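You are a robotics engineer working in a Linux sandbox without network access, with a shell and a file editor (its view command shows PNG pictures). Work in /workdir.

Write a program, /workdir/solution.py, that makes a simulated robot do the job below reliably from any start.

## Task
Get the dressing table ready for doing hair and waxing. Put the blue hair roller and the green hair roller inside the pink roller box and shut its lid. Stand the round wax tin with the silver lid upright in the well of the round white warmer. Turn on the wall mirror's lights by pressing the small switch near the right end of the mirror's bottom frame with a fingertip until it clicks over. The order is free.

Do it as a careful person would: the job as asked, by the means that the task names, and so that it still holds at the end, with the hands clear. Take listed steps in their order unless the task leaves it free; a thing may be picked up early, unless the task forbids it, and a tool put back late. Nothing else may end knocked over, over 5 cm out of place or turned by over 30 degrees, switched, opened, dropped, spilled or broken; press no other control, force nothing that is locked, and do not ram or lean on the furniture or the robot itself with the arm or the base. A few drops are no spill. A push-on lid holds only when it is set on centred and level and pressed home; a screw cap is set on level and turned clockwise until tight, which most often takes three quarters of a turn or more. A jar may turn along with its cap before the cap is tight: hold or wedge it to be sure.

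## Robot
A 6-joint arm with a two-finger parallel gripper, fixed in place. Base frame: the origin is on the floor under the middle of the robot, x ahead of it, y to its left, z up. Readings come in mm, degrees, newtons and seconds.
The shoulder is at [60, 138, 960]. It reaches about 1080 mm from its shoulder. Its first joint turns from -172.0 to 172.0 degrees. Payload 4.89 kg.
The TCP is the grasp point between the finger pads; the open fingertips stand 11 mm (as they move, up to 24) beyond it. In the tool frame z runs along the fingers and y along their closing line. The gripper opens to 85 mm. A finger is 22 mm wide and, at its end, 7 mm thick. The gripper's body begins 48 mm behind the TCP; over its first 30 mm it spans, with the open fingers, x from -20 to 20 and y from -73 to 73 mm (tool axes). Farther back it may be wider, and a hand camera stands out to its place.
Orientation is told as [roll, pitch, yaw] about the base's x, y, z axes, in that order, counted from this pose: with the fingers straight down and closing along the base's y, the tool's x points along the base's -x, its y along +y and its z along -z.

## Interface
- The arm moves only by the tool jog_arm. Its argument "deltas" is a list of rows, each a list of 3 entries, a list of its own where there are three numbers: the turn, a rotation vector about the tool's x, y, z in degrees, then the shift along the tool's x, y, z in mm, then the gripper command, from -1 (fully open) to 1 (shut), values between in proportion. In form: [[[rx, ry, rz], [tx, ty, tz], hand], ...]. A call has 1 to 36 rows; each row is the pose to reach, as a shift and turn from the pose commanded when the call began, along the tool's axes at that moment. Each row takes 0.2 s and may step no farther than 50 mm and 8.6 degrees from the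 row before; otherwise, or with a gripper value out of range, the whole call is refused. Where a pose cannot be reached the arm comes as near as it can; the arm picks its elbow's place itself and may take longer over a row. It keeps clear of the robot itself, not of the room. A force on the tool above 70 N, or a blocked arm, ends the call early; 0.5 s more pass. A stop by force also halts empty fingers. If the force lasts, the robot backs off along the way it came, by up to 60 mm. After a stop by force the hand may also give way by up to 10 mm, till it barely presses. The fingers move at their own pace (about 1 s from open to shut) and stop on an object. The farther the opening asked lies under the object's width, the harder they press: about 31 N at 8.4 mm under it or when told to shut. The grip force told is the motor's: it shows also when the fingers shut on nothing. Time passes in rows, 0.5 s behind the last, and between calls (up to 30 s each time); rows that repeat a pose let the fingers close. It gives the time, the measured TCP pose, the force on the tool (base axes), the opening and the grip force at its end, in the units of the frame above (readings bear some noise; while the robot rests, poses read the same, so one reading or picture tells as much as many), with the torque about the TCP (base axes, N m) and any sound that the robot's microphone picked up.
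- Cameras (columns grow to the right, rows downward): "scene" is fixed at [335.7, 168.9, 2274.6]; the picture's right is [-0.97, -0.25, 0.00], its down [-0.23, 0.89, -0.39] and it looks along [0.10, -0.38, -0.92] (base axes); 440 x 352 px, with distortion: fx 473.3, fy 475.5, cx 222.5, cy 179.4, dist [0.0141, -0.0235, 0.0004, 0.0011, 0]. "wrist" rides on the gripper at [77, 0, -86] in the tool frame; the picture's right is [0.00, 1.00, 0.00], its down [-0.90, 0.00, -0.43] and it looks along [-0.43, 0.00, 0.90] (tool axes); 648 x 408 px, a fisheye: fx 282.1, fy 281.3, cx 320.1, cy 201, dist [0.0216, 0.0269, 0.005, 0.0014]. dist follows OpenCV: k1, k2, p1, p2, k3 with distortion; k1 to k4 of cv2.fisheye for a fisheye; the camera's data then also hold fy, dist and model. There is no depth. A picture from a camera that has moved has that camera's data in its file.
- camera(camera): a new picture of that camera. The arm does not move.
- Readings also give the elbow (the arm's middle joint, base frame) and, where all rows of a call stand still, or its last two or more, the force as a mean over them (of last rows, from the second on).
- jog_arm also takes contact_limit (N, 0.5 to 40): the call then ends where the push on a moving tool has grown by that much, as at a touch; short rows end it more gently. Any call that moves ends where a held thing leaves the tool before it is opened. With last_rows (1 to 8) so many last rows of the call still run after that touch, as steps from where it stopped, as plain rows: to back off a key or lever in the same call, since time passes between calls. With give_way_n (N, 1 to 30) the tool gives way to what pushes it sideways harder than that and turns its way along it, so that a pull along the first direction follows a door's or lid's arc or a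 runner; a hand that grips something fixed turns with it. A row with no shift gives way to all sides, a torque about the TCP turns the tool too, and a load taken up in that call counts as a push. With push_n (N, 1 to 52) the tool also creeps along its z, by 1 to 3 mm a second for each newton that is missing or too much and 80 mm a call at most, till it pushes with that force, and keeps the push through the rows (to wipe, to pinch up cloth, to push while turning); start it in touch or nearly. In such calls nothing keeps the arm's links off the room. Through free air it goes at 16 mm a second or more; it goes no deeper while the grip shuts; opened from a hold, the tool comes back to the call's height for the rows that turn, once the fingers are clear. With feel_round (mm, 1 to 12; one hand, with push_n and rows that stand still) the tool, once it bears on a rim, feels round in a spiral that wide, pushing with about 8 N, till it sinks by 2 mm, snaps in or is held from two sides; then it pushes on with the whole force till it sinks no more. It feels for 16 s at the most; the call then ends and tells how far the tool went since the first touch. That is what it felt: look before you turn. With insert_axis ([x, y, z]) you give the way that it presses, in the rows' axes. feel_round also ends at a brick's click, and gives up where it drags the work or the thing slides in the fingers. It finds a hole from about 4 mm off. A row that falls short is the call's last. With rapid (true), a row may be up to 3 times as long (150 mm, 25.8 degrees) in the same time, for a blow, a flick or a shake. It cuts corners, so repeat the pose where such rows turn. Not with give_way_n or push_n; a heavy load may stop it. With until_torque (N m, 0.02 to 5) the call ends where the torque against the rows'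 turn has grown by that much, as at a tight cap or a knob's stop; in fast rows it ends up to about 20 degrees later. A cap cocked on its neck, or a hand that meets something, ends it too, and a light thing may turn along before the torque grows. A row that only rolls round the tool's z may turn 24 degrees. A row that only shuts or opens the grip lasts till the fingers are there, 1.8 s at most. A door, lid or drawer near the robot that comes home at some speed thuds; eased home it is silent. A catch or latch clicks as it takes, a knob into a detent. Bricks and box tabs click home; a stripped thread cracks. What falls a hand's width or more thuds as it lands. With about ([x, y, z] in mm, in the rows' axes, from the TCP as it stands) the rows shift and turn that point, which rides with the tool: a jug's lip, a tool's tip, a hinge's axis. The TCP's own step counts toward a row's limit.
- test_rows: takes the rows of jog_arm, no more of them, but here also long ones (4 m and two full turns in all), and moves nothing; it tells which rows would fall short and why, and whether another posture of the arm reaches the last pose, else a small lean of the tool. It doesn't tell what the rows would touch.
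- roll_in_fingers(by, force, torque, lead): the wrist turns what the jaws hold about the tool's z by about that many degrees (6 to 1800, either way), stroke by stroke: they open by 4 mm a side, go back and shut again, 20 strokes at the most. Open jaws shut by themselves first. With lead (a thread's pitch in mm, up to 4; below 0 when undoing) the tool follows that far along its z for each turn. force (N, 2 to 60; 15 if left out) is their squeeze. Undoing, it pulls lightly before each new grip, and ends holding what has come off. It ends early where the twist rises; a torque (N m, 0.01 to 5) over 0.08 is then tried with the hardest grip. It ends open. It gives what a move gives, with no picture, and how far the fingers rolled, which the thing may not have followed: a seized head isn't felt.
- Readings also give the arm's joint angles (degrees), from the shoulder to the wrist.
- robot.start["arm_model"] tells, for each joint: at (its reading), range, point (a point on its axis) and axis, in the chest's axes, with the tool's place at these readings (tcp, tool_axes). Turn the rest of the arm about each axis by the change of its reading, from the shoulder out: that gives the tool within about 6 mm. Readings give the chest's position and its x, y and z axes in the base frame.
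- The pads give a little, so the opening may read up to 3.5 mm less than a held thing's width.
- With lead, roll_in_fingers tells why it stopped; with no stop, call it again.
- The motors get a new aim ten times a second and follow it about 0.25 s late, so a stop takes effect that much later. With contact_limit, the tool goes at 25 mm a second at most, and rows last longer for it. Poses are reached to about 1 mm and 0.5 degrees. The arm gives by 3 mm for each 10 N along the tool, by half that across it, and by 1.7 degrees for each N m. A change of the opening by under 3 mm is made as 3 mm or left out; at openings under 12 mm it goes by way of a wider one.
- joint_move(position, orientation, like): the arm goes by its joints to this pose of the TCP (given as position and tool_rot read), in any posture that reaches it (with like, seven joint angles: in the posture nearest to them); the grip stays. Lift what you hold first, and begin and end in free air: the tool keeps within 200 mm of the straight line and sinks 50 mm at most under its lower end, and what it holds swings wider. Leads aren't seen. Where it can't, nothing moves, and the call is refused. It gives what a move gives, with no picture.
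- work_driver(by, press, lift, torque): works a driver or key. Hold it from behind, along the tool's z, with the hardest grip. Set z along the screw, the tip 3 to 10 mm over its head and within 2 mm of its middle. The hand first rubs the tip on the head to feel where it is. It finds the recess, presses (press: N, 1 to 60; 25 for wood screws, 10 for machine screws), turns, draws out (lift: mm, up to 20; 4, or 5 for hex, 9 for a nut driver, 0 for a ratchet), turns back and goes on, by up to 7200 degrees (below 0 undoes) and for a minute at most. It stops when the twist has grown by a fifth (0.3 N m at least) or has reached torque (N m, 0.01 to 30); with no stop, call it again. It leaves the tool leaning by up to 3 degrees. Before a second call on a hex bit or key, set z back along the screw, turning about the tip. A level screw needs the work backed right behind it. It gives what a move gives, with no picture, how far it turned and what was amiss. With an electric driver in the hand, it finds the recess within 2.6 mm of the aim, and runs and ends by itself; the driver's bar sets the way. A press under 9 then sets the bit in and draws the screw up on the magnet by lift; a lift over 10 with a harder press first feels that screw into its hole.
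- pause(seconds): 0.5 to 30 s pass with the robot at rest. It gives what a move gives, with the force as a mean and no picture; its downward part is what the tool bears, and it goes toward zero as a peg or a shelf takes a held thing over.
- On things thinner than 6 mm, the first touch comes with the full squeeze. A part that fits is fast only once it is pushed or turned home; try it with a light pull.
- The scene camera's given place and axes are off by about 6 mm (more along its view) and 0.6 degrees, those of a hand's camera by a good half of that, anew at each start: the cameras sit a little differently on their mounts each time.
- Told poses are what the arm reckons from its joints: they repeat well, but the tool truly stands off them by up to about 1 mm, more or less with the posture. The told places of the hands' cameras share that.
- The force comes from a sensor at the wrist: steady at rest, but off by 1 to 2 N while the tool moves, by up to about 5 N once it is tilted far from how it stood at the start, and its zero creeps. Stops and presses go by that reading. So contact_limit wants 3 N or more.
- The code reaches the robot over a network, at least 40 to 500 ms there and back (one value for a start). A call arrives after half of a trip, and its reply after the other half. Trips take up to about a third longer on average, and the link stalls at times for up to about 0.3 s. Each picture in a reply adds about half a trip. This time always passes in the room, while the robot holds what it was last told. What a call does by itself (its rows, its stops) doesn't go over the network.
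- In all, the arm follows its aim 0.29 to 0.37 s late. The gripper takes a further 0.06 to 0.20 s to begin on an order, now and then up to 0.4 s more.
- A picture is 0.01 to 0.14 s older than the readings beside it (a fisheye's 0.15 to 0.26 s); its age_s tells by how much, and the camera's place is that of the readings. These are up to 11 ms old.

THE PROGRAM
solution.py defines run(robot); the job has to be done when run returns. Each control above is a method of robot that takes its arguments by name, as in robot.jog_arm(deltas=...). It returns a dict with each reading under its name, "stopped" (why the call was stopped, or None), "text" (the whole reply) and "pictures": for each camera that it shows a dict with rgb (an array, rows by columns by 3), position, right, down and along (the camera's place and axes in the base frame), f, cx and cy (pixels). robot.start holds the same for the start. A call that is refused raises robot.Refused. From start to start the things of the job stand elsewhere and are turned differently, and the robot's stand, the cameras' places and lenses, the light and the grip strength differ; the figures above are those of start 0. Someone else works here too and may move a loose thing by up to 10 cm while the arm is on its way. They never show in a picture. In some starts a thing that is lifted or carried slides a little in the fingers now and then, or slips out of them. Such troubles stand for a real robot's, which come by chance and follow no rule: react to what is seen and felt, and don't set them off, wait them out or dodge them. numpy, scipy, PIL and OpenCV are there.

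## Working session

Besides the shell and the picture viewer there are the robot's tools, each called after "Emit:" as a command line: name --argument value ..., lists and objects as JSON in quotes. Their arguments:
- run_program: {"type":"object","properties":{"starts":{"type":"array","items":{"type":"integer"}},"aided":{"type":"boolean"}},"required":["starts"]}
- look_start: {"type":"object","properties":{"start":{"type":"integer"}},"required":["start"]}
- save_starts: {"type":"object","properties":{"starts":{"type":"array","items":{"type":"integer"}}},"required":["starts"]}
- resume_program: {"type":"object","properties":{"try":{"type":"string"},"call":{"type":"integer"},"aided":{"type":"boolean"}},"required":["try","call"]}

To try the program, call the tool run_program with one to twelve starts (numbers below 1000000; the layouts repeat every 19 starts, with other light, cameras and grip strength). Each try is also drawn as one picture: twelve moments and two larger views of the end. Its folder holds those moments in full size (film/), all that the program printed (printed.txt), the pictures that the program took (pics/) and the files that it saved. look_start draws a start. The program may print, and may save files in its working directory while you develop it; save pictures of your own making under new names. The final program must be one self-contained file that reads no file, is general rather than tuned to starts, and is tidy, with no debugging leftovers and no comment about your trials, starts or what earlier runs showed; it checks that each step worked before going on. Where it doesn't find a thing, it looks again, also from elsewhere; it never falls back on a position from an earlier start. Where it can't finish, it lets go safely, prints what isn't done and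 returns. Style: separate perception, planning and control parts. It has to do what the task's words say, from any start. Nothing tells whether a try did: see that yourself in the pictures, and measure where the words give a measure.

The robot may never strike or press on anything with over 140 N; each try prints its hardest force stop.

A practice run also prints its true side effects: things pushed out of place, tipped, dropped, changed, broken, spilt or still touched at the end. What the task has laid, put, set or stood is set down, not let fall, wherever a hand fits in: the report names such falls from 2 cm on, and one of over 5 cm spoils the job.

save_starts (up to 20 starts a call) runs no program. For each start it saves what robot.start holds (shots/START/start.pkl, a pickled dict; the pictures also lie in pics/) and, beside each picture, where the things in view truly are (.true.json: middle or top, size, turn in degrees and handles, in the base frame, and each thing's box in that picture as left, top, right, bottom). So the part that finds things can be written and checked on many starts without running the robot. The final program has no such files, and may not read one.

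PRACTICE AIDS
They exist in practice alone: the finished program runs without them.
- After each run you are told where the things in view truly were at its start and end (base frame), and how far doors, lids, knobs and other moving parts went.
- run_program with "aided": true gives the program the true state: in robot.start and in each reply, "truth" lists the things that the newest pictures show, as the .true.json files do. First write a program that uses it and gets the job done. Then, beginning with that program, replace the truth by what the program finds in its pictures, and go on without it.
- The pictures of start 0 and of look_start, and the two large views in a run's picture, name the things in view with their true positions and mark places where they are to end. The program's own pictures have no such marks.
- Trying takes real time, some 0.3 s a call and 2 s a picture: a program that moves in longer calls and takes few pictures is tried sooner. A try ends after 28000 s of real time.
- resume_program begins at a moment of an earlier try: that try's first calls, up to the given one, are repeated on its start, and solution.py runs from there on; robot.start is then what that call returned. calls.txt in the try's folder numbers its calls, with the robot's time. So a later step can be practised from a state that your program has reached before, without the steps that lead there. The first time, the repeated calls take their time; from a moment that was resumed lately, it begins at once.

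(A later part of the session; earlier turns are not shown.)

```bash
cd /workdir && cat src/00_head.py src/10_geom.py src/20_view.py src/30_find.py
```

```text
"""Ready the dressing table: rollers into their box, lid shut, wax tin into the warmer, mirror lights on.

Parts: geometry, perception (pictures -> places), planning (places -> hand poses),
control (hand poses -> robot calls) and the job itself. Lengths are in mm and angles in degrees.
"""
from contextlib import suppress
from copy import copy
from dataclasses import dataclass, field, replace

import cv2
import numpy as np
from scipy import ndimage
from scipy.optimize import least_squares
from scipy.spatial.transform import Rotation

# ======================================================================================
# Geometry: the sizes of the things and of the hand
# ======================================================================================

TABLE_Z, TABLE_DEPTH, TABLE_WIDTH = 780.0, 520.0, 1020.0

ROLLER_RADIUS, ROLLER_LENGTH, ROLLER_CHAMFER = 16.0, 62.0, 3.4
TIN_RADIUS, TIN_HEIGHT, TIN_WEIGHT = 37.7, 75.0, 3.0
ROLLER_LOOKS, TIN_LOOKS = (1.4, 11.1), (0.6, TIN_RADIUS - 0.6)  # the bevel of the ends and the radius of the ring on them
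WELL_RADIUS, WARMER_RADIUS = 49.6, 69.0
WARMER_TOP, WELL_FLOOR = TABLE_Z + 85.0, TABLE_Z + 35.0

# The box frame stands under the middle of the tray: u (first axis) towards the hinge, v to the left.
BOX_FRONT, BOX_BACK, BOX_SIDE, LEDGE_TOP = -97.0, 61.0, 97.0, TABLE_Z + 46.0
TRAY_DEPTH, TRAY_WIDTH, TRAY_WALL = 57.0, 90.0, 3.0  # inner half sizes
TRAY_FLOOR, TRAY_RIM = TABLE_Z + 49.0, TABLE_Z + 65.0
HINGE_U, HINGE_Z = 62.0, TABLE_Z + 66.0
LID_LENGTH, LID_HEIGHT, LID_TAB, LID_OPEN = 124.0, 52.0, 17.0, 100.0

MIRROR_BAND = 58.0  # the width of the mirror's frame

UP = np.array([0.0, 0.0, 1.0])
FINGERS_DOWN = np.diag([-1.0, 1.0, -1.0])
FULL_OPENING = 85.0
CAMERA_PLACE, CAMERA_TILT = np.array([76.8, 0.0, -85.8]), 25.47  # the hand camera in the tool frame


def turn(axis, degrees):
    return Rotation.from_euler(axis, degrees, degrees=True).as_matrix()


def unit(vector):
    return vector / (np.linalg.norm(vector, axis=-1, keepdims=True) + 1e-12)


@dataclass
class Pose:
    """A frame in the base frame: its origin and its axes as columns."""
    origin: np.ndarray
    axes: np.ndarray

    def to_base(self, points):
        return self.origin + np.asarray(points, float) @ self.axes.T

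    def to_local(self, points):
        return (np.asarray(points, float) - self.origin) @ self.axes

    @property
    def yaw(self):
        return np.degrees(np.arctan2(self.axes[1, 0], self.axes[0, 0]))


def level_frame(x, y, yaw):
    """A frame on the floor, so that its heights are those of the base frame."""
    return Pose(np.array([x, y, 0.0]), turn("z", yaw))


def circle(centre, radius, axis=UP, count=48):
    """Points on a circle and its tangents there."""
    first = unit(np.cross(axis, [0.0, 1.0, 0.0] if abs(axis[1]) < 0.9 else [1.0, 0.0, 0.0]))
    second = np.cross(axis, first)
    angle = np.linspace(0, 2 * np.pi, count, endpoint=False)[:, None]
    outward = np.cos(angle) * first + np.sin(angle) * second
    return centre + radius * outward, np.cross(axis, outward)


def segment(start, end, count):
    """Points on a straight line and its tangents there."""
    start, end = np.asarray(start, float), np.asarray(end, float)
    return np.linspace(start, end, count), np.tile(unit(end - start), (count, 1))


def joined(*curves):
    return tuple(np.vstack(part) for part in zip(*curves))


def lattice(*axes):
    """All combinations of the values along each axis, one to a row."""
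    return np.stack(np.meshgrid(*axes, indexing="ij"), axis=-1).reshape(-1, len(axes)).astype(float)


def lid_frame(box, angle):
    """The lid's frame at the hinge. Shut, its axes are the box's: it spans -LID_LENGTH to 0 in u."""
    return Pose(box.to_base([HINGE_U, 0.0, HINGE_Z]), box.axes @ turn("y", angle))


def over_box(box, point):
    u, v, _ = box.to_local(point)
    return bool(BOX_FRONT < u < BOX_BACK and abs(v) < BOX_SIDE)


def floor_under(box, point):
    """The height of the table, the box's ledge or its tray, whichever lies under a point."""
    return TABLE_Z if not over_box(box, point) else LEDGE_TOP if box.to_local(point)[0] < -TRAY_DEPTH else TRAY_FLOOR


@dataclass
class Cylinder:
    centre: np.ndarray
    axis: np.ndarray
    radius: float
    length: float

    @property
    def upright(self):
        return abs(self.axis[2]) > 0.94

    @property
    def top(self):
        return self.centre + self.axis * np.sign(self.axis[2]) * self.length / 2

    def rims(self, inset=0.0, narrowing=0.0):
        ends = (self.centre + side * self.axis * (self.length / 2 - inset) for side in (-1, 1))
        return np.vstack([circle(end, self.radius - narrowing, self.axis, 32)[0] for end in ends])

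    def skin(self):
        ring = circle(self.centre, self.radius, self.axis, 24)[0]
        return np.vstack([ring + along * self.axis for along in np.linspace(-0.5, 0.5, 8) * self.length])

    def distance(self, points):
        offset = points - self.centre
        along = offset @ self.axis
        across = np.sqrt(np.maximum((offset ** 2).sum(axis=-1) - along ** 2, 0))
        return outside(np.stack([across - self.radius, np.abs(along) - self.length / 2], axis=-1))

    def nudged(self, shift, spin=np.eye(3)):
        return replace(self, centre=self.centre + shift, axis=spin @ self.axis)

    def edges(self, eye, bevel, mouth):
        """Its outline as seen from an eye, its ends bevelled, with a ring on the end that faces the eye."""
        sight, half = eye - self.centre, self.axis * self.length / 2
        aside = sight - self.axis * (sight @ self.axis)
        outward, tangents = circle(np.zeros(3), 1.0, self.axis, 36)
        grazing = min(self.radius / np.linalg.norm(aside), 1.0)
        flanks = [self.centre + (self.radius - 0.4) * Rotation.from_rotvec(angle * self.axis).apply(unit(aside))
                  for angle in np.arccos(grazing) * np.array([-1, 1])]
        curves = [segment(flank - 0.8 * half, flank + 0.8 * half, 9) for flank in flanks]
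        facing = outward @ unit(aside) - grazing
        for end in (-half, half):
            slant = unit(sight - end) @ unit(end)
            shown = facing < 0 if slant > 0 else facing > 0.2
            curves.append((self.centre + end - bevel * unit(end) + (self.radius - bevel) * outward[shown], tangents[shown]))
            if slant > 0.25:
                curves.append(circle(self.centre + end, mouth, self.axis, 36))
        return joined(*curves)

    def carried(self, old, new):
        """Where it is after riding along from one frame to another."""
        return replace(self, centre=new.to_base(old.to_local(self.centre)), axis=new.axes @ old.axes.T @ self.axis)


@dataclass
class Block:
    frame: Pose
    low: tuple
    high: tuple

    def distance(self, points):
        local = self.frame.to_local(points)
        return outside(np.maximum(np.array(self.low) - local, local - np.array(self.high)))


def outside(excess):
    """Signed distance from how far a point exceeds a shape's limits in each direction."""
    return np.linalg.norm(np.maximum(excess, 0), axis=-1) + np.minimum(excess.max(axis=-1), 0)


def tray_rim(box):
    """Points along the top of the tray's walls."""
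    corners = np.array([(1, 1), (1, -1), (-1, -1), (-1, 1), (1, 1)]) * [TRAY_DEPTH + 1, TRAY_WIDTH + 1]
    return box.to_base(np.vstack([np.linspace([*a, TRAY_RIM], [*b, TRAY_RIM], 30) for a, b in zip(corners, corners[1:])]))


def standing(x, y, floor, radius, height):
    return Cylinder(np.array([x, y, floor + height / 2]), UP, radius, height)


@dataclass
class Table:
    """The table top in a frame square with it: u towards the wall, v to the left."""
    frame: Pose
    front: float
    left: float

    @property
    def spans(self):
        return (self.front, self.front + TABLE_DEPTH), (self.left - TABLE_WIDTH, self.left)

    def holds(self, point):
        return all(low < place < high for place, (low, high) in zip(self.frame.to_local(point), self.spans))


def tip_reach(opening):
    """How far the fingertips stand beyond the TCP; each finger swings on a 57.5 mm link."""
    return np.sqrt(57.5 ** 2 - (opening / 2 - 5.5) ** 2) - 33.0


def hand_blocks(opening):
    """The gripper as blocks in the tool frame: (low corner, high corner)."""
    half, tip = opening / 2, tip_reach(opening)
    knuckle = max(half + 31, 60)
    side = [((-11, half, tip - 20), (11, half + 9, tip)),
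            ((-11, half, tip - 38), (11, half + 15, tip - 20)),
            ((-20, half, tip - 58), (20, half + 31, tip - 38)),
            ((-20, 0, -95), (20, knuckle, tip - 58))]
    mirrored = [((lo[0], -hi[1], lo[2]), (hi[0], -lo[1], hi[2])) for lo, hi in side]
    return np.array(side + mirrored + [((-38, -40, -142), (38, 40, -66))], float)


# ======================================================================================
# Perception: pictures
# ======================================================================================

# Balanced colours: hue, hue half width, range of saturation, range of value.
COLOURS = {"pink": (342, 14, (0.38, 0.74), (0.38, 3.0)),
           "rose": (332, 26, (0.27, 0.80), (0.45, 3.0)),
           "mauve": (312, 32, (0.13, 0.40), (0.30, 1.2)),
           "blue": (220, 20, (0.50, 2.0), (0.07, 3.0)),
           "green": (125, 32, (0.42, 2.0), (0.05, 3.0)),
           "purple": (264, 18, (0.45, 2.0), (0.07, 3.0))}
COLOUR_FRINGE = 1.1  # pixels by which blur shrinks a patch of colour


def within(value, low, high):
    """1 inside a range and 0 outside, with soft ends."""
    return np.clip((value / low - 1) * 4 + 0.5, 0, 1) * np.clip((1 - value / high) * 6 + 0.5, 0, 1)


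class View:
    """One picture with its camera model. Hand pictures come with the opening and know what the gripper hides."""

    def __init__(self, picture, opening=None, mount=(0, 0, 0, 0, 0, 0)):
        self.focal = np.array([picture["f"], picture["fy"]], float)
        self.centre = np.array([picture["cx"], picture["cy"]], float)
        self.dist = np.array(picture["dist"], float)
        self.fisheye = picture["model"] == "fisheye"
        axes = np.array([picture["right"], picture["down"], picture["along"]], float).T
        self.told = Pose(np.array(picture["position"], float), Rotation.from_matrix(axes).as_matrix())
        self.tool, self.opening = None, opening
        self.mounted(np.array(mount, float))
        if opening is not None:
            tool_axes = self.told.axes @ turn("z", -90) @ turn("y", CAMERA_TILT)
            self.tool = Pose(self.told.origin - tool_axes @ CAMERA_PLACE, tool_axes)
        raw = np.asarray(picture["rgb"], np.float32)[..., :3]
        self.size = np.array(raw.shape[1::-1])
        self.in_frame = self._frame_mask()
        self.clear = self.in_frame & ~self._hand_mask(raw)
        self.rgb = self._balanced(cv2.GaussianBlur(raw, (0, 0), 0.7))
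        self.grey = self.rgb.mean(axis=2)

    def mounted(self, mount):
        """Correct the told camera pose by a shift and a rotation vector in the camera's own axes."""
        self.camera = Pose(self.told.to_base(mount[:3]),
                           self.told.axes @ Rotation.from_rotvec(mount[3:], degrees=True).as_matrix())
        return self

    def brightened(self, with_hand=False):
        """The same view with the dark tones spread out, and with nothing masked if the hand is to be seen."""
        view = copy(self)
        view.clear, view.rgb = self.in_frame if with_hand else self.clear, np.sqrt(self.rgb)
        return view

    def project(self, points):
        q = self.camera.to_local(points)
        k = self.dist
        if self.fisheye:
            across = np.hypot(q[..., 0], q[..., 1]) + 1e-9
            angle = np.minimum(np.arctan2(across, q[..., 2]), 1.6)
            a2 = angle ** 2
            bent = angle * (1 + a2 * (k[0] + a2 * (k[1] + a2 * (k[2] + a2 * k[3]))))
            flat = q[..., :2] * (bent / across)[..., None]
        else:
            depth = np.maximum(q[..., 2], 1.0)
            x, y = np.clip(q[..., 0] / depth, -1.5, 1.5), np.clip(q[..., 1] / depth, -1.5, 1.5)
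            r2 = x * x + y * y
            gain = 1 + r2 * (k[0] + r2 * (k[1] + r2 * k[4]))
            flat = np.stack([x * gain + 2 * k[2] * x * y + k[3] * (r2 + 2 * x * x),
                             y * gain + 2 * k[3] * x * y + k[2] * (r2 + 2 * y * y)], axis=-1)
        return flat * self.focal + self.centre

    def rays(self, pixels):
        flat = ((np.asarray(pixels, float) - self.centre) / self.focal).reshape(-1, 1, 2)
        undistort = cv2.fisheye.undistortPoints if self.fisheye else cv2.undistortPoints
        flat = undistort(flat, np.eye(3), self.dist).reshape(-1, 2)
        return unit(np.c_[flat, np.ones(len(flat))] @ self.camera.axes.T)

    def on_level(self, pixels, height):
        """Where the rays through these pixels meet a level plane."""
        rays, eye = self.rays(pixels), self.camera.origin
        return eye + rays * ((height - eye[2]) / np.minimum(rays[:, 2], -1e-3))[:, None]

    def normals(self, points, tangents):
        """Picture directions across a curve, to the right of its run as the camera sees it."""
        run = unit(self.project(points + 0.1 * tangents) - self.project(points - 0.1 * tangents))
        return np.stack([-run[..., 1], run[..., 0]], axis=-1)

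    @staticmethod
    def sample(image, pixels):
        """Bilinear values of an image at any array of pixels; zero outside."""
        flat = np.asarray(pixels, np.float32).reshape(-1, 2)
        padded = np.pad(flat, ((0, -len(flat) % 512), (0, 0))).reshape(-1, 512, 2)
        values = cv2.remap(image.astype(np.float32, copy=False), padded, None, cv2.INTER_LINEAR)
        return values.reshape(-1, *image.shape[2:])[:len(flat)].reshape(pixels.shape[:-1] + image.shape[2:])

    def sees(self, pixels):
        return self.sample(self.clear, pixels) > 0.99

    def colour(self, name):
        """How well each pixel matches a named colour, from 0 to 1."""
        hue, hue_width, saturation, value = COLOURS[name]
        h, s, v = np.moveaxis(cv2.cvtColor(self.rgb, cv2.COLOR_RGB2HSV), 2, 0)
        hue_off = np.abs((h - hue + 180) % 360 - 180)
        return (np.clip((hue_width - hue_off) / 6 + 0.5, 0, 1) * within(s, *saturation) * within(v, *value)
                * self.clear).astype(np.float32)

    def rectified(self, image, frame, first, second, third):
        """An image resampled on a plane of a frame (one coordinate a number, two arrays), and what is seen of it."""
        axes = [np.atleast_1d(axis) for axis in (first, second, third)]
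        shape = [len(axis) for axis in axes if len(axis) > 1]
        pixels = self.project(frame.to_base(lattice(*axes))).reshape(*shape, 2)
        return self.sample(image, pixels), self.sees(pixels)

    def _frame_mask(self):
        x, y = np.meshgrid(np.arange(self.size[0]), np.arange(self.size[1]))
        spread = np.hypot((x - self.centre[0]) / self.focal[0], (y - self.centre[1]) / self.focal[1])
        return spread < 1.15 if self.fisheye else np.ones(x.shape, bool)
< truncated lines 342-388 >
...ps[best] + 0.25 * (after - before) / np.maximum(2 * top - before - after, 1e-6)
    weight = np.clip((top - 0.008) / 0.04, 0, 1) * (merit.max(axis=1) > 0) * view.sees(across).all(axis=1)
    return pixels + np.clip(offset, -reach, reach)[:, None] * normals, normals, weight


def fit_edges(model, guess, spread, reaches=(6, 4, 2.5, 2.5)):
    """Fit a model's outline to edges. model(numbers) gives (view, points, tangents) for each view.

    Gives the numbers and, for each view, the share of the outline in sight that lies on an edge.
    """
    guess, spread = np.array(guess, float), np.array(spread, float)
    numbers = guess

    def misses(trial):
        return [((view.project(points) - pixels) * normals).sum(axis=1)
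                for (view, points, _), (pixels, normals, _) in zip(model(trial), targets)]

    def residuals(trial):
        edge = np.concatenate([miss * weight for miss, (_, _, weight) in zip(misses(trial), targets)])
        return np.r_[np.sign(edge) * np.sqrt(np.log1p((edge / scale) ** 2)), (trial - guess) / spread]

    for reach in reaches:
        scale = 0.25 * reach
        targets = [edge_targets(*part, reach) for part in model(numbers)]
        numbers = least_squares(residuals, numbers, x_scale=spread, max_nfev=12).x
    support = [((np.abs(miss) < 1.2) & (weight > 0.15)).sum() / max(view.sees(pixels).sum(), 0.3 * len(miss))
               for miss, (pixels, _, weight), (view, _, _) in zip(misses(numbers), targets, model(numbers))]
    return numbers, np.array(support)


def snapped(view, thing, looks, axes, slides, swings, play):
    """Move a cylinder onto its edges in a picture; looks is its bevel and mouth (see Cylinder.edges).

    Slides along three axes and swings about the second are tried. The best are polished, with the given play
    along and about the three axes. Gives the cylinder and the share of its edges that were found.
    """
    eye = view.camera.origin

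    def spin(angles):
        return Rotation.from_rotvec(axes @ angles, degrees=True).as_matrix()

    def polished(slide, swing):
        rough = thing.nudged(axes @ slide, spin([0, swing, 0]))
        points, tangents = rough.edges(eye, *looks)

        def model(numbers):
            turned = spin(numbers[3:])
            return [(view, rough.centre + axes @ numbers[:3] + (points - rough.centre) @ turned.T, tangents @ turned.T)]

        numbers, support = fit_edges(model, np.zeros(6), np.maximum(play, 0.01), (3, 2))
        merit = edge_contrast(*model(numbers)[0]) * support[0] * nearness(slide + numbers[:3], swing)
        return merit, rough.nudged(axes @ numbers[:3], spin(numbers[3:])), support[0]

    def nearness(slide, swing):
        return 1 - 0.008 * np.hypot(np.linalg.norm(slide, axis=-1), swing / 2)

    starts = []
    for swing in swings:
        points, tangents = thing.nudged(0, spin([0, swing, 0])).edges(eye, *looks)
        merit = edge_contrast(view, points + (slides @ axes.T)[:, None], tangents) * nearness(slides, swing)
        starts.append((merit.max(), slides[merit.argmax()], swing))
    starts.sort(key=lambda start: -start[0])
    return max((polished(*start[1:]) for start in starts[:4]), key=lambda fit: fit[0])[1:]


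def snapped_in_hand(view, expected, looks, reach, swing):
    """A cylinder between the pads, where it can only have slid or swung, and the share of its edges found.

    It is taken to be about where it is expected unless another pose fits clearly better.
    """
    view, axes, play = view.brightened(with_hand=True), view.tool.axes, [1.5, 1.0, 1.5, 0, 2.0, 0]
    steps = np.arange(-reach, reach + 0.1, 1.5)
    near, support = snapped(view, expected, looks, axes, lattice(*[np.arange(-3, 3.1, 0.75)] * 3), (-3, 0, 3), play)
    if support > 0.8:
        return near, support
    aside = (near.centre - expected.centre) @ axes[:, 1]
    far, far_support = snapped(view, expected, looks, axes, lattice(steps, aside + np.array([-0.8, 0, 0.8]), steps + 9),
                               np.arange(-swing, swing + 1, 3), play)
    return (far, far_support) if far_support > support + 0.06 else (near, support)


def pad_outline():
    """The edges of the fully open finger pads that the hand camera sees, in the tool frame."""
    half, tip, near, far = 42.9, 10.8, 10.95, -10.7
    curves = []
    for side in (-1, 1):
        curves += [segment([near, side * (half + 2.5), tip], [near, side * (half + 6), tip], 4),
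                   segment([near, side * (half + 3), tip - 37.1], [near, side * (half + 6), tip - 37.1], 4),
                   segment([-6, side * half, tip], [7, side * half, tip], 6),
                   segment([far, side * (half + 0.25), tip - 33], [far, side * (half + 0.25), tip - 5], 10)]
        curves += [segment([near, side * (half + out), tip - 34], [near, side * (half + out), tip - 2], 10)
                   for out in (1.5, 7.1)]
    return joined(*curves)


def find_mount(view):
    """How the hand camera really sits (see View.mounted), from where it sees the open fingers; None if unsure."""
    view = view.brightened(with_hand=True).mounted(np.zeros(6))
    points, tangents = pad_outline()
    points, tangents = view.tool.to_base(points), tangents @ view.tool.axes.T
    shifts = lattice(np.arange(-9, 9.1, 0.75), np.arange(-9, 9.1, 0.75), np.arange(-10.5, 10.6, 1.5))
    contrast = edge_contrast(view, points - (shifts @ view.told.axes.T)[:, None], tangents)
    mount, support = fit_edges(lambda trial: [(view.mounted(trial), points, tangents)],
                               [*shifts[contrast.argmax()], 0, 0, 0], [3, 3, 3, 0.3, 0.3, 0.3], (3, 2.5, 2))
    return mount if support[0] > 0.7 else None


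# ======================================================================================
# Perception: the things
# ======================================================================================

def spot_box(views):
    """The open box's frame, roughly, from its pink ledge with the mauve lid behind; None if unseen."""
    across = np.linspace(-85, 85, 7)
    around = np.vstack([lattice([-128], across, [TABLE_Z]), lattice([-95, -70], [-122, 122], [LEDGE_TOP - 15])])
    marks = [("pink", 1.0, lattice([-89, -78, -68], across, [LEDGE_TOP])),
             ("pink", -0.5, lattice([-38, -15], across, [TRAY_FLOOR])),
             ("pink", -0.5, around),
             ("mauve", 0.6, lattice([105], across * 0.9, HINGE_Z + np.array([35, 85]))),
             ("mauve", -0.3, lattice([105], [-130, 130], HINGE_Z + np.array([35, 60, 85])))]
    maps = [{name: cv2.GaussianBlur(view.colour(name), (0, 0), 1.0) for name in ("pink", "mauve")} for view in views]

    def scores(poses):
        spin = np.exp(1j * np.radians(poses[:, 2:3]))
        total = np.zeros(len(poses))
        for name, weight, points in marks:
            flat = (points[:, 0] + 1j * points[:, 1]) * spin + poses[:, :1] + 1j * poses[:, 1:2]
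            placed = np.stack([flat.real, flat.imag, np.broadcast_to(points[:, 2], flat.shape)], axis=-1)
            pixels = [view.project(placed) for view in views]
            found = sum(View.sample(colours[name], px).sum(axis=1) for colours, px in zip(maps, pixels))
            seen = sum(view.sees(px).sum(axis=1) for view, px in zip(views, pixels))
            total += weight * found / np.maximum(seen, 0.7 * len(points))
        return total

    ledge = np.vstack([view.on_level(np.argwhere(colours["pink"] > 0.6)[:, ::-1], LEDGE_TOP)
                       for view, colours in zip(views, maps) if (colours["pink"] > 0.6).any()] or [np.zeros((0, 3))])
    ledge = np.unique(np.round(ledge[np.hypot(*ledge[:, :2].T) < 1250, :2] / 14) * 14, axis=0)
    if not len(ledge):
        return None
    poses = np.vstack([np.c_[ledge + 78 * turn("z", yaw)[:2, 0], np.full(len(ledge), yaw)] for yaw in range(-180, 180, 8)])
    # The box opens towards the robot; its image in the mirror opens the other way.
    poses = poses[np.cos(np.radians(poses[:, 2]) - np.arctan2(poses[:, 1], poses[:, 0])) > 0.1]
    best = poses[scores(poses).argmax()]
    for step in (4.0, 2.0, 1.0):
        poses = best + lattice(*[np.arange(-3, 4)] * 3) * [step, step, step / 2]
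        merit = scores(poses)
        best = poses[merit.argmax()]
    return level_frame(*best) if merit.max() > 0.8 else None


def fit_box(view, rough):
    """The box's frame, exactly, from the edges of its ledge and tray as seen from above the ledge."""
    rim_u, rim_v, ledge_z = TRAY_DEPTH + TRAY_WALL + 1, TRAY_WIDTH + TRAY_WALL, LEDGE_TOP - 3
    points, tangents = joined(
        segment([BOX_FRONT, -85, ledge_z], [BOX_FRONT, 85, ledge_z], 30),
        segment([-rim_u, -85, TRAY_RIM], [-rim_u, 85, TRAY_RIM], 20),
        *[segment([BOX_FRONT + 8, side * BOX_SIDE, ledge_z], [-68, side * BOX_SIDE, ledge_z], 14) for side in (-1, 1)],
        *[segment([-50, side * rim_v, TRAY_RIM], [50, side * rim_v, TRAY_RIM], 8) for side in (-1, 1)])

    def model(numbers):
        box = level_frame(*numbers)
        return [(view, box.to_base(points), tangents @ box.axes.T)]

    numbers, support = fit_edges(model, [*rough.origin[:2], rough.yaw], [8, 8, 3], (10, 6, 3, 2.5))
    return level_frame(*numbers) if support[0] > 0.5 else None


def find_table(view, box):
    """The table, from the first long, plain borders in front of the box and to its left."""
    def first_border(image, seen, places):
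        fall = (image[:-3] - image[3:]) / (image[:-3] + image[3:] + 0.05)
        both = seen[:-3] & seen[3:]
        strength = np.array([np.percentile(row[ok], 65) if ok.sum() > 25 else 0.0 for row, ok in zip(fall, both)])
        strong = np.flatnonzero(strength > max(0.08, 0.6 * strength.max()))
        if not len(strong):
            return None
        return places[strong[0] + strength[strong[0]:strong[0] + 5].argmax() + 1]

    u, v = np.arange(BOX_FRONT - 60, -600, -2.0), np.arange(-250, BOX_SIDE, 3.0)
    front = first_border(*view.rectified(view.grey, box, u, v, TABLE_Z), u)
    if front is None:
        return None
    u, v = np.linspace(front + 10, BOX_FRONT - 30, 60), np.arange(BOX_SIDE - 10, 500, 2.0)
    left = first_border(*(part.T for part in view.rectified(view.grey, box, u, v, TABLE_Z)), v)
    return None if left is None else Table(box, front, left)


def ring_peaks(view, frame, height, radii, u_span, v_span, step=2.0):
    """Middles of level rings with these radii at this height, best first: (place, score up to 1)."""
    margin = int(max(radii) / step) + 2
    u, v = (np.arange(low - margin * step, high + margin * step, step) for low, high in (u_span, v_span))
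    total, count = (np.zeros((len(u) - 2 * margin, len(v) - 2 * margin), np.float32) for _ in range(2))
    image, seen = view.rectified(view.rgb, frame, u, v, height)
    seen = cv2.erode(seen.astype(np.float32), np.ones((3, 3)))
    along_u, along_v = np.gradient(image / (image.mean(axis=2, keepdims=True) + 0.3) * 2 + np.log(image + 0.3), axis=(0, 1))
    angles = np.linspace(0, np.pi, 20, endpoint=False)
    for c, s in zip(np.cos(angles), np.sin(angles)):
        across = np.linalg.norm(c * along_u + s * along_v, axis=2)
        along = np.linalg.norm(c * along_v - s * along_u, axis=2)
        edge = np.clip((across - 1.5 * along) / (0.025 * step), 0, 1) * seen
        for reach in np.r_[radii, np.negative(radii)] / step:
            i, j = margin + round(reach * c), margin + round(reach * s)
            window = np.s_[i:i + total.shape[0], j:j + total.shape[1]]
            total += edge[window]
            count += seen[window]
    score = cv2.GaussianBlur(total / np.maximum(count, 1.7 * len(angles) * len(radii)), (0, 0), 0.6)
    peaks = np.argwhere(score == ndimage.maximum_filter(score, int(30 / step)))
    peaks = peaks[np.argsort(-score[tuple(peaks.T)])[:12]]
    return [(frame.to_base([u[margin + i], v[margin + j], height]), score[i, j]) for i, j in peaks]


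def warmer_rim(centre):
    return joined(circle(centre, WELL_RADIUS), circle(centre, WARMER_RADIUS))


def find_warmer(view, table):
    """The middle of the warmer's rim: a pale ring round a darker middle; None if unseen."""
    for centre, score in ring_peaks(view, table.frame, WARMER_TOP, (WELL_RADIUS, WARMER_RADIUS), *table.spans):
        ring, well = (np.median(view.sample(view.grey, view.project(circle(centre, radius)[0])))
                      for radius in ((WELL_RADIUS + WARMER_RADIUS) / 2, 15))
        if score > 0.45 and ring > 0.7 and well < 0.9 * ring and np.linalg.norm(centre - view.camera.origin) < 520:
            return fit_warmer(view, centre)
    return None


def fit_warmer(view, rough, hidden=None):
    """The middle of the rim, exactly; None if it is not there. A cylinder in front of it may be given."""
    rim, tangents = warmer_rim(np.zeros(3))
    if hidden is not None:
        sight = np.linspace(view.camera.origin, rough + rim, 40)
        free = hidden.distance(sight).min(axis=0) > 3
        rim, tangents = rim[free], tangents[free]
    shifts = lattice(np.arange(-9, 9.1, 1.5), np.arange(-9, 9.1, 1.5), [0])
    start = rough + shifts[edge_contrast(view, rough + shifts[:, None] + rim, tangents).argmax()]
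    place, support = fit_edges(lambda p: [(view, [*p, WARMER_TOP] + rim, tangents)], start[:2], [3, 3], (4, 2.5))
    return np.r_[place, WARMER_TOP] if support[0] > 0.55 else None


def is_plain_metal(view, top):
    """Whether the lid-sized disc at this place is smooth and nearly colourless."""
    grid = lattice(*[np.linspace(-1, 1, 15)] * 2, [0])
    grid = grid[np.linalg.norm(grid, axis=1) <= 1]
    pixels = view.project(top + 0.8 * TIN_RADIUS * grid)
    seen = view.sees(pixels)
    if seen.mean() < 0.6:
        return False
    face, (x, y, _) = view.sample(view.rgb, pixels)[seen], grid[seen].T
    grey, trend = face.mean(axis=1), np.c_[np.ones(len(x)), x, y, x * x, x * y, y * y]
    roughness = np.std(grey - trend @ np.linalg.lstsq(trend, grey, rcond=None)[0]) / (grey.mean() + 0.1)
    return roughness < 0.04 and np.percentile(np.ptp(face, axis=1) / (face.max(axis=1) + 0.1), 90) < 0.4


def find_tin(view, frame, floor, spans, allowed):
    """The tin standing on a floor of about this height, told by its lid as seen from near above; None if unseen."""
    for rough, score in ring_peaks(view, frame, floor + TIN_HEIGHT, (TIN_RADIUS,), *spans, 1.5):
        sight = view.camera.origin - rough
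        if score < 0.55 or np.linalg.norm(sight) > 480 or unit(sight)[2] < 0.68 or not allowed(rough):
            continue
        top, support = fit_edges(lambda p: [(view, *circle(p, TIN_RADIUS, count=60))], rough, [3, 3, 3], (4, 3, 2))
        if support[0] > 0.6 and is_plain_metal(view, top):
            return standing(*top[:2], top[2] - TIN_HEIGHT, TIN_RADIUS, TIN_HEIGHT)
    return None


def find_held_tin(view, expected):
    """The tin between the pads, where it can only have slid or swung; None if it is not seen there."""
    tin, support = snapped_in_hand(view, expected, TIN_LOOKS, 15, 15)
    return tin if support > 0.4 else None
```

```bash
cd /workdir && cat src/32_rollers.py src/34_mirror.py src/36_scene.py
```

```text
DBG=0
ROLLERS_TO_STOW, ROLLERS_IN_BOX = ("blue", "green"), ("rose", "purple")
LEVEL_SLIDES = lattice(np.arange(-9, 9.1, 1.5), [0], np.arange(-9, 9.1, 1.5))


@dataclass
class Patch:
    """A patch of colour in a picture, told by how far it extends in each of many directions."""
    view: View
    pixels: np.ndarray
    directions: np.ndarray
    extents: np.ndarray

    def place(self, height):
        return self.view.on_level([self.pixels.mean(axis=0)], height)[0]

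    def misses(self, roller):
        outline = np.vstack([roller.rims(inset=ROLLER_CHAMFER), roller.rims(narrowing=ROLLER_CHAMFER)])
        return (self.view.project(outline) @ self.directions.T).max(axis=0) - self.extents - COLOUR_FRINGE

    def fitted(self, shape, guesses, spread):
        """The roller, of those that shape(numbers) gives, whose outline matches the patch best."""
        def residuals(numbers, guess):
            return np.r_[self.misses(shape(numbers)), (numbers - guess) / spread]

        fits = [least_squares(residuals, guess, args=(np.array(guess),), loss="soft_l1", x_scale=spread, max_nfev=12)
                for guess in guesses]
        return shape(min(fits, key=lambda fit: fit.cost).x)

    def overlap(self, roller):
        """How well the patch and a roller's flank cover each other, from 0 to 1."""
        view, skin = self.view, roller.skin()
        painted, outline = (np.zeros(view.clear.shape, np.uint8) for _ in range(2))
        painted[self.pixels[:, 1], self.pixels[:, 0]] = 1
        cv2.fillConvexPoly(outline, cv2.convexHull(view.project(skin).round().astype(np.int32)), 1)
        covered = outline[self.pixels[:, 1], self.pixels[:, 0]].mean()
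        cv2.fillConvexPoly(painted, cv2.convexHull(self.pixels.astype(np.int32)), 1)
        return covered * (painted & outline & view.clear).sum() / max((outline & view.clear).sum(), 1)


def find_patches(view, colour, share):
    """The largest patches of a colour of whose outline at least this share is not cut off by the hand or the border."""
    mask = (view.colour(colour) > 0.5).astype(np.uint8)
    _, labels, stats, _ = cv2.connectedComponentsWithStats(cv2.dilate(mask, np.ones((3, 3), np.uint8)))
    inner = cv2.erode(view.clear.astype(np.uint8), np.ones((5, 5), np.uint8), borderValue=0) > 0
    directions = circle(np.zeros(3), 1.0, count=32)[0][:, :2]
    patches = []
    for label in 1 + np.argsort(-stats[1:, cv2.CC_STAT_AREA])[:4]:
        if stats[label, cv2.CC_STAT_AREA] < 80:
            break
        pixels = np.argwhere(mask & (labels == label))[:, ::-1]
        along = pixels @ directions.T
        cut = ~inner[pixels[:, 1], pixels[:, 0]]
        extents = along.max(axis=0)
        free = along[cut].max(axis=0, initial=-np.inf) < extents - 1.0
        if free.mean() >= share:
            patches.append(Patch(view, pixels, directions[free], extents[free]))
    return patches


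def roller_at(centre, heading=0.0, tilt=0.0):
    axis = turn("z", heading) @ turn("y", tilt) @ UP
    return Cylinder(np.array(centre, float), axis, ROLLER_RADIUS, ROLLER_LENGTH)


def resting_rollers(view, patch, box, floor, tilt):
    """The rollers of about this tilt, resting on a floor, that fit a patch: each with a merit up to 1."""
    sine, cosine = np.sin(np.radians(tilt)), np.cos(np.radians(tilt))
    place = patch.place(floor + ROLLER_LENGTH / 2 * cosine + (ROLLER_RADIUS - ROLLER_CHAMFER * cosine) * sine)
    if floor_under(box, place) != floor:
        return
    leaning = 0 < tilt < 90
    for headings in ((0, 90), (180, 270)) if leaning else ((0, 60, 120) if tilt else (0,),):
        rough = patch.fitted(lambda n: roller_at([*n[:2], place[2]], n[2], tilt),
                             [[*place[:2], heading] for heading in headings], [100, 100, 500])
        if patch.overlap(rough) > 0.4:
            roller, support = snapped(view, rough, ROLLER_LOOKS, turn("x", 90), LEVEL_SLIDES, (-8, -4, 0, 4, 8) if tilt else (0,),
                                      [1.5, 0.8 * sine, 1.5, 4 * leaning, 2 * sine, 4 * leaning])
            to_rim = roller.distance(tray_rim(box)).min()
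            likelihood = 0.0 if to_rim < -5 else 1.0 if not leaning else 0.9 if to_rim < 5 else 0.7
            if DBG: print("   ",floor,tilt,box.to_local(roller.centre).round(),round(np.degrees(np.arccos(abs(roller.axis[2])))),round(support,2),round(patch.overlap(roller),2),likelihood)
            yield roller, support * np.sqrt(patch.overlap(roller)) * likelihood


def find_roller(view, colour, table, box, share):
    """The roller of this colour, standing, lying or leaning on the table or the box; None if unseen."""
    patches = [patch for patch in find_patches(view, colour, share) if table.holds(patch.place(TABLE_Z + ROLLER_LENGTH / 2))]
    floors = (TABLE_Z, LEDGE_TOP, TRAY_FLOOR) if colour in ROLLERS_TO_STOW else (TRAY_FLOOR,)
    tilts = ((0,), (90,), (35, 55, 70)) if colour in ROLLERS_TO_STOW else ((0,),)
    bright, best = view.brightened(), (None, 0.45)
    for group in tilts:
        fits = [fit for patch in patches for floor in floors for tilt in group for fit in resting_rollers(bright, patch, box, floor, tilt)]
        best = max([best, *fits], key=lambda fit: fit[1])
        if best[1] > 0.7:
            break
    return best[0]


def find_held_roller(view, colour, expected):
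    """The roller between the pads; None if it is not seen there."""
    for patch in find_patches(view, colour, 0.2)[:1]:
        roller, support = snapped_in_hand(view, expected, ROLLER_LOOKS, 15, 45)
        if support > 0.5 and patch.overlap(roller) > 0.5:
            return roller
    return None


def find_mirror(views, table):
    """The mirror's frame, at the lower right corner of its face, from two views at different heights.

    Its bottom edge shows as a thin shadow under a plain, pale band. None if there is no such edge.
    """
    places = lattice(table.front + TABLE_DEPTH + np.arange(-150, 100, 2.0), TABLE_Z + np.arange(120, 650, 1.0))
    slopes, merits = np.arange(-1.5, 1.0, 0.002), []
    for view in views:
        u, v, z = table.frame.to_local(view.camera.origin)
        image, seen = view.rectified(view.grey, table.frame, u + 400, v + np.arange(-200, 201, 8.0), z + 400 * slopes)
        profile = np.ma.median(np.ma.array(image, mask=~seen), axis=0).filled(0.0)
        wall, shadow, *band = (np.interp((places[:, 1] + rise - z) / (places[:, 0] - u), slopes, profile)
                               for rise in (-25, -2.5, 3.5, 12, 21, 30, 39, 48))
        merits.append((np.minimum(band[0] - shadow, 2 * (wall - shadow)) - 2 * np.std(band, axis=0)) / (band[0] + 0.3))
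    best = (np.min(merits, axis=0) + np.mean(merits, axis=0)).argmax()
    if np.min(merits, axis=0)[best] < 0.04:
        return None
    middle = table.frame.to_local(views[0].camera.origin)[1]

    def placed(numbers):
        return Pose(table.frame.to_base([numbers[0], middle, numbers[1]]), table.frame.axes @ turn("z", numbers[2]))

    def model(numbers):
        edge = segment(*placed(numbers).to_base([[0, -250, 0], [0, 250, 0]]), 60)
        return [(view, *edge) for view in views]

    mirror = placed(fit_edges(model, [*places[best], 0.0], [5, 5, 1], (3, 2))[0])
    v = np.arange(0, -800, -2.0)
    image, seen = views[0].rectified(views[0].grey, mirror, 0, v, np.array([-2.5, 3.5]))
    step = ndimage.median_filter((image[:, 1] - image[:, 0]) / (image.sum(axis=1) + 0.1), 11)
    ended = np.flatnonzero((step < 0.4 * np.median(step[:60])) & seen.all(axis=1))
    return Pose(mirror.to_base([0, v[ended[0]], 0]), mirror.axes) if len(ended) else None


def find_switch(view, mirror):
    """The switch's foot: the one dark spot on the bottom band near its right end; None if unseen."""
    v, z = np.arange(0, 300, 1.0), np.arange(4, MIRROR_BAND - 4, 1.0)
    image, seen = view.rectified(view.grey, mirror, -3, v, z)
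    plain = np.ma.median(np.ma.array(image, mask=~seen), axis=0).filled(1.0)
    shade = np.where(seen, image / plain, 1.0).astype(np.float32)
    spot = cv2.GaussianBlur(np.abs(ndimage.median_filter(shade, (61, 1)) - shade), (0, 0), 3.0)
    spot[:25], spot[:, :8], spot[:, -8:] = 0, 0, 0
    i, j = np.unravel_index(spot.argmax(), spot.shape)
    labels = ndimage.label(spot > 0.5 * spot[i, j])[0]
    middle = ndimage.center_of_mass(spot, labels, labels[i, j])
    clear_cut = spot[i, j] > max(0.03, 1.8 * spot[np.abs(v - v[i]) > 30].max())
    return mirror.to_base([0, v[0] + middle[0], z[0] + middle[1]]) if clear_cut else None


def glare(view, mirror):
    """The brightness of the brightest bulb-sized spot on the frame's right side, relative to the bottom band."""
    side, seen = view.rectified(view.grey, mirror, -30, np.arange(-20, 50, 2.0), np.arange(MIRROR_BAND, 300, 2.0))
    band, band_seen = view.rectified(view.grey, mirror, 0, np.arange(80, 250, 4.0), np.arange(10, MIRROR_BAND - 10, 4.0))
    return ndimage.minimum_filter(side * seen, 12, mode="constant").max() / np.median(band[band_seen] if band_seen.any() else 1)


@dataclass
class Scene:
    """What is known of the table. The loose things are cylinders, named "tin" or by their colour."""
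    table: Table
    box: Pose
    lid_angle: float = LID_OPEN
    warmer: np.ndarray = None
    things: dict = field(default_factory=dict)

    def find(self, view, name, share=0.7):
        """Look for a loose thing anywhere on the table and note it; None if this view does not show it."""
        thing = self._find_tin(view) if name == "tin" else find_roller(view, name, self.table, self.box, share)
        if thing is not None:
            self.things[name] = thing
        return thing

    def refresh(self, view, but=None):
        """Note the loose things that this view shows whole."""
        rollers = ROLLERS_TO_STOW + ROLLERS_IN_BOX if self.lid_angle > 0 else ()
        for name in ("tin", *rollers):
            if name != but:
                self.find(view, name, share=0.95)

    def box_has_moved(self, view):
        rough = spot_box([view])
        return rough is not None and np.linalg.norm(rough.origin - self.box.origin) > 25

    def refit_box(self, view):
        """See exactly where the box stands and note it; None if this view does not show that."""
        box = None if self.box_has_moved(view) else fit_box(view, self.box)
        if box is None:
            rough = spot_box([view])
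            box = None if rough is None else fit_box(view, rough)
        self.box = box or self.box
        return box

    def _find_tin(self, view):
        def on_table(top):
            near_warmer = self.warmer is not None and np.linalg.norm((top - self.warmer)[:2]) < WARMER_RADIUS + 30
            return self.table.holds(top) and not over_box(self.box, top) and not near_warmer

        def in_well():
            return find_tin(view, level_frame(*self.warmer[:2], 0.0), WELL_FLOOR, [(-14, 14)] * 2, lambda top: True)

        return (self.warmer is not None and in_well()) or find_tin(view, self.table.frame, TABLE_Z, self.table.spans, on_table)

    def is_stowed(self, roller):
        """Whether a roller lies or stands in the tray, out of the way of the lid."""
        points = self.box.to_local(roller.rims(narrowing=3.0))
        return bool((np.abs(points[:, :2]) < [TRAY_DEPTH + 2, TRAY_WIDTH + 2]).all() and lid_gap(points).min() > 3
                    and points[:, 2].min() < TRAY_FLOOR + 8)

    def is_seated(self, tin):
        return bool(np.linalg.norm((tin.top - self.warmer)[:2]) < WELL_RADIUS - TIN_RADIUS + 2
                    and abs(tin.top[2] - WELL_FLOOR - TIN_HEIGHT) < 8)


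def lid_gap(points):
    """How far points of the box frame stay inside the room that the closing lid leaves them."""
    rise = np.maximum(points[..., 2] - HINGE_Z, 0)
    return np.minimum(LID_LENGTH - np.hypot(HINGE_U - points[..., 0], rise), LID_HEIGHT + 4 - rise)


def lid_cover(view, box, angle):
    """How much of the lid's colour shows where its top would be at this angle."""
    top = lattice(np.linspace(-LID_LENGTH + 15, -15, 8), np.linspace(-75, 75, 12), [LID_HEIGHT])
    pixels = view.project(lid_frame(box, angle).to_base(top))
    return view.sample(view.colour("mauve"), pixels).sum() / max(view.sees(pixels).sum(), 1)
```

```bash
cd /workdir && sed -n 108,170p src/20_view.py
```

```text
        """An image resampled on a plane of a frame (one coordinate a number, two arrays), and what is seen of it."""
        axes = [np.atleast_1d(axis) for axis in (first, second, third)]
        shape = [len(axis) for axis in axes if len(axis) > 1]
        pixels = self.project(frame.to_base(lattice(*axes))).reshape(*shape, 2)
        return self.sample(image, pixels), self.sees(pixels)

    def _frame_mask(self):
        x, y = np.meshgrid(np.arange(self.size[0]), np.arange(self.size[1]))
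        spread = np.hypot((x - self.centre[0]) / self.focal[0], (y - self.centre[1]) / self.focal[1])
        return spread < 1.15 if self.fisheye else np.ones(x.shape, bool)

    def _hand_mask(self, raw):
        """Pixels of the gripper: its fingers' ends, and what is dark near the rest of its modelled outline."""
        near, ends = (np.zeros(raw.shape[:2], np.uint8) for _ in range(2))
        if self.tool is None:
            return near > 0
        for low, high in hand_blocks(self.opening):
            grid = lattice(*np.linspace(low, high, 4).T)
            hull = cv2.convexHull(self.project(self.tool.to_base(grid)).astype(np.int32))
            for image in (near, ends) if low[2] > -35 else (near,):
                cv2.fillConvexPoly(image, hull, 1)
        smooth = cv2.GaussianBlur(raw, (0, 0), 1.0)
        black = (smooth.max(axis=2) < 45) & (np.ptp(smooth, axis=2) < 12)
        dark = black.astype(np.uint8) & cv2.dilate(near, np.ones((17, 17), np.uint8))
        dark = cv2.morphologyEx(dark, cv2.MORPH_OPEN, np.ones((3, 3), np.uint8)) | ends
        labels = cv2.connectedComponents(dark)[1]
        body = np.isin(labels, np.setdiff1d(labels[-3], [0])).astype(np.uint8) | ends
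        body = cv2.morphologyEx(body, cv2.MORPH_CLOSE, np.ones((11, 11), np.uint8))
        return cv2.dilate(body, np.ones((7, 7), np.uint8)) > 0

    def _balanced(self, raw):
        """Colours relative to the pale surfaces that fill most of every picture."""
        pixels = raw[self.clear][::7]
        bright = pixels[pixels.sum(axis=1) > np.percentile(pixels.sum(axis=1), 50)]
        return raw / np.median(bright, axis=0).astype(np.float32)


def edge_contrast(view, points, tangents):
    """The mean contrast across a projected outline; the leading axes of the points may hold many outlines."""
    pixels, across = view.project(points), 1.5 * view.normals(points, tangents)
    step = np.linalg.norm(view.sample(view.rgb, pixels + across) - view.sample(view.rgb, pixels - across), axis=-1)
    return (np.minimum(step, 0.26) * view.sees(pixels)).mean(axis=-1)


def edge_targets(view, points, tangents, reach):
    """Search across a projected curve for its edge: pixels, normals and weights (0 where none is seen)."""
    pixels, normals = view.project(points), view.normals(points, tangents)
    steps = np.arange(-reach - 1, reach + 1.01, 0.5)
    across = pixels[:, None] + steps[:, None] * normals[:, None]
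    profile = view.sample(view.rgb, across)
    slope = np.linalg.norm(profile[:, 2:] - profile[:, :-2], axis=2) / np.sqrt(3)
    steps = steps[1:-1]
    peak = (slope[:, 1:-1] >= slope[:, :-2]) & (slope[:, 1:-1] >= slope[:, 2:])
    merit = peak * np.sqrt(slope[:, 1:-1]) * np.exp(-0.5 * (steps[1:-1] / (0.7 * reach)) ** 2)
    best, row = merit.argmax(axis=1) + 1, np.arange(len(points))
    before, top, after = (slope[row, best + i] for i in (-1, 0, 1))
    offset = steps[best] + 0.25 * (after - before) / np.maximum(2 * top - before - after, 1e-6)
    weight = np.clip((top - 0.008) / 0.04, 0, 1) * (merit.max(axis=1) > 0) * view.sees(across).all(axis=1)
    return pixels + np.clip(offset, -reach, reach)[:, None] * normals, normals, weight


def fit_edges(model, guess, spread, reaches=(6, 4, 2.5, 2.5)):
    """Fit a model's outline to edges. model(numbers) gives (view, points, tangents) for each view.
```

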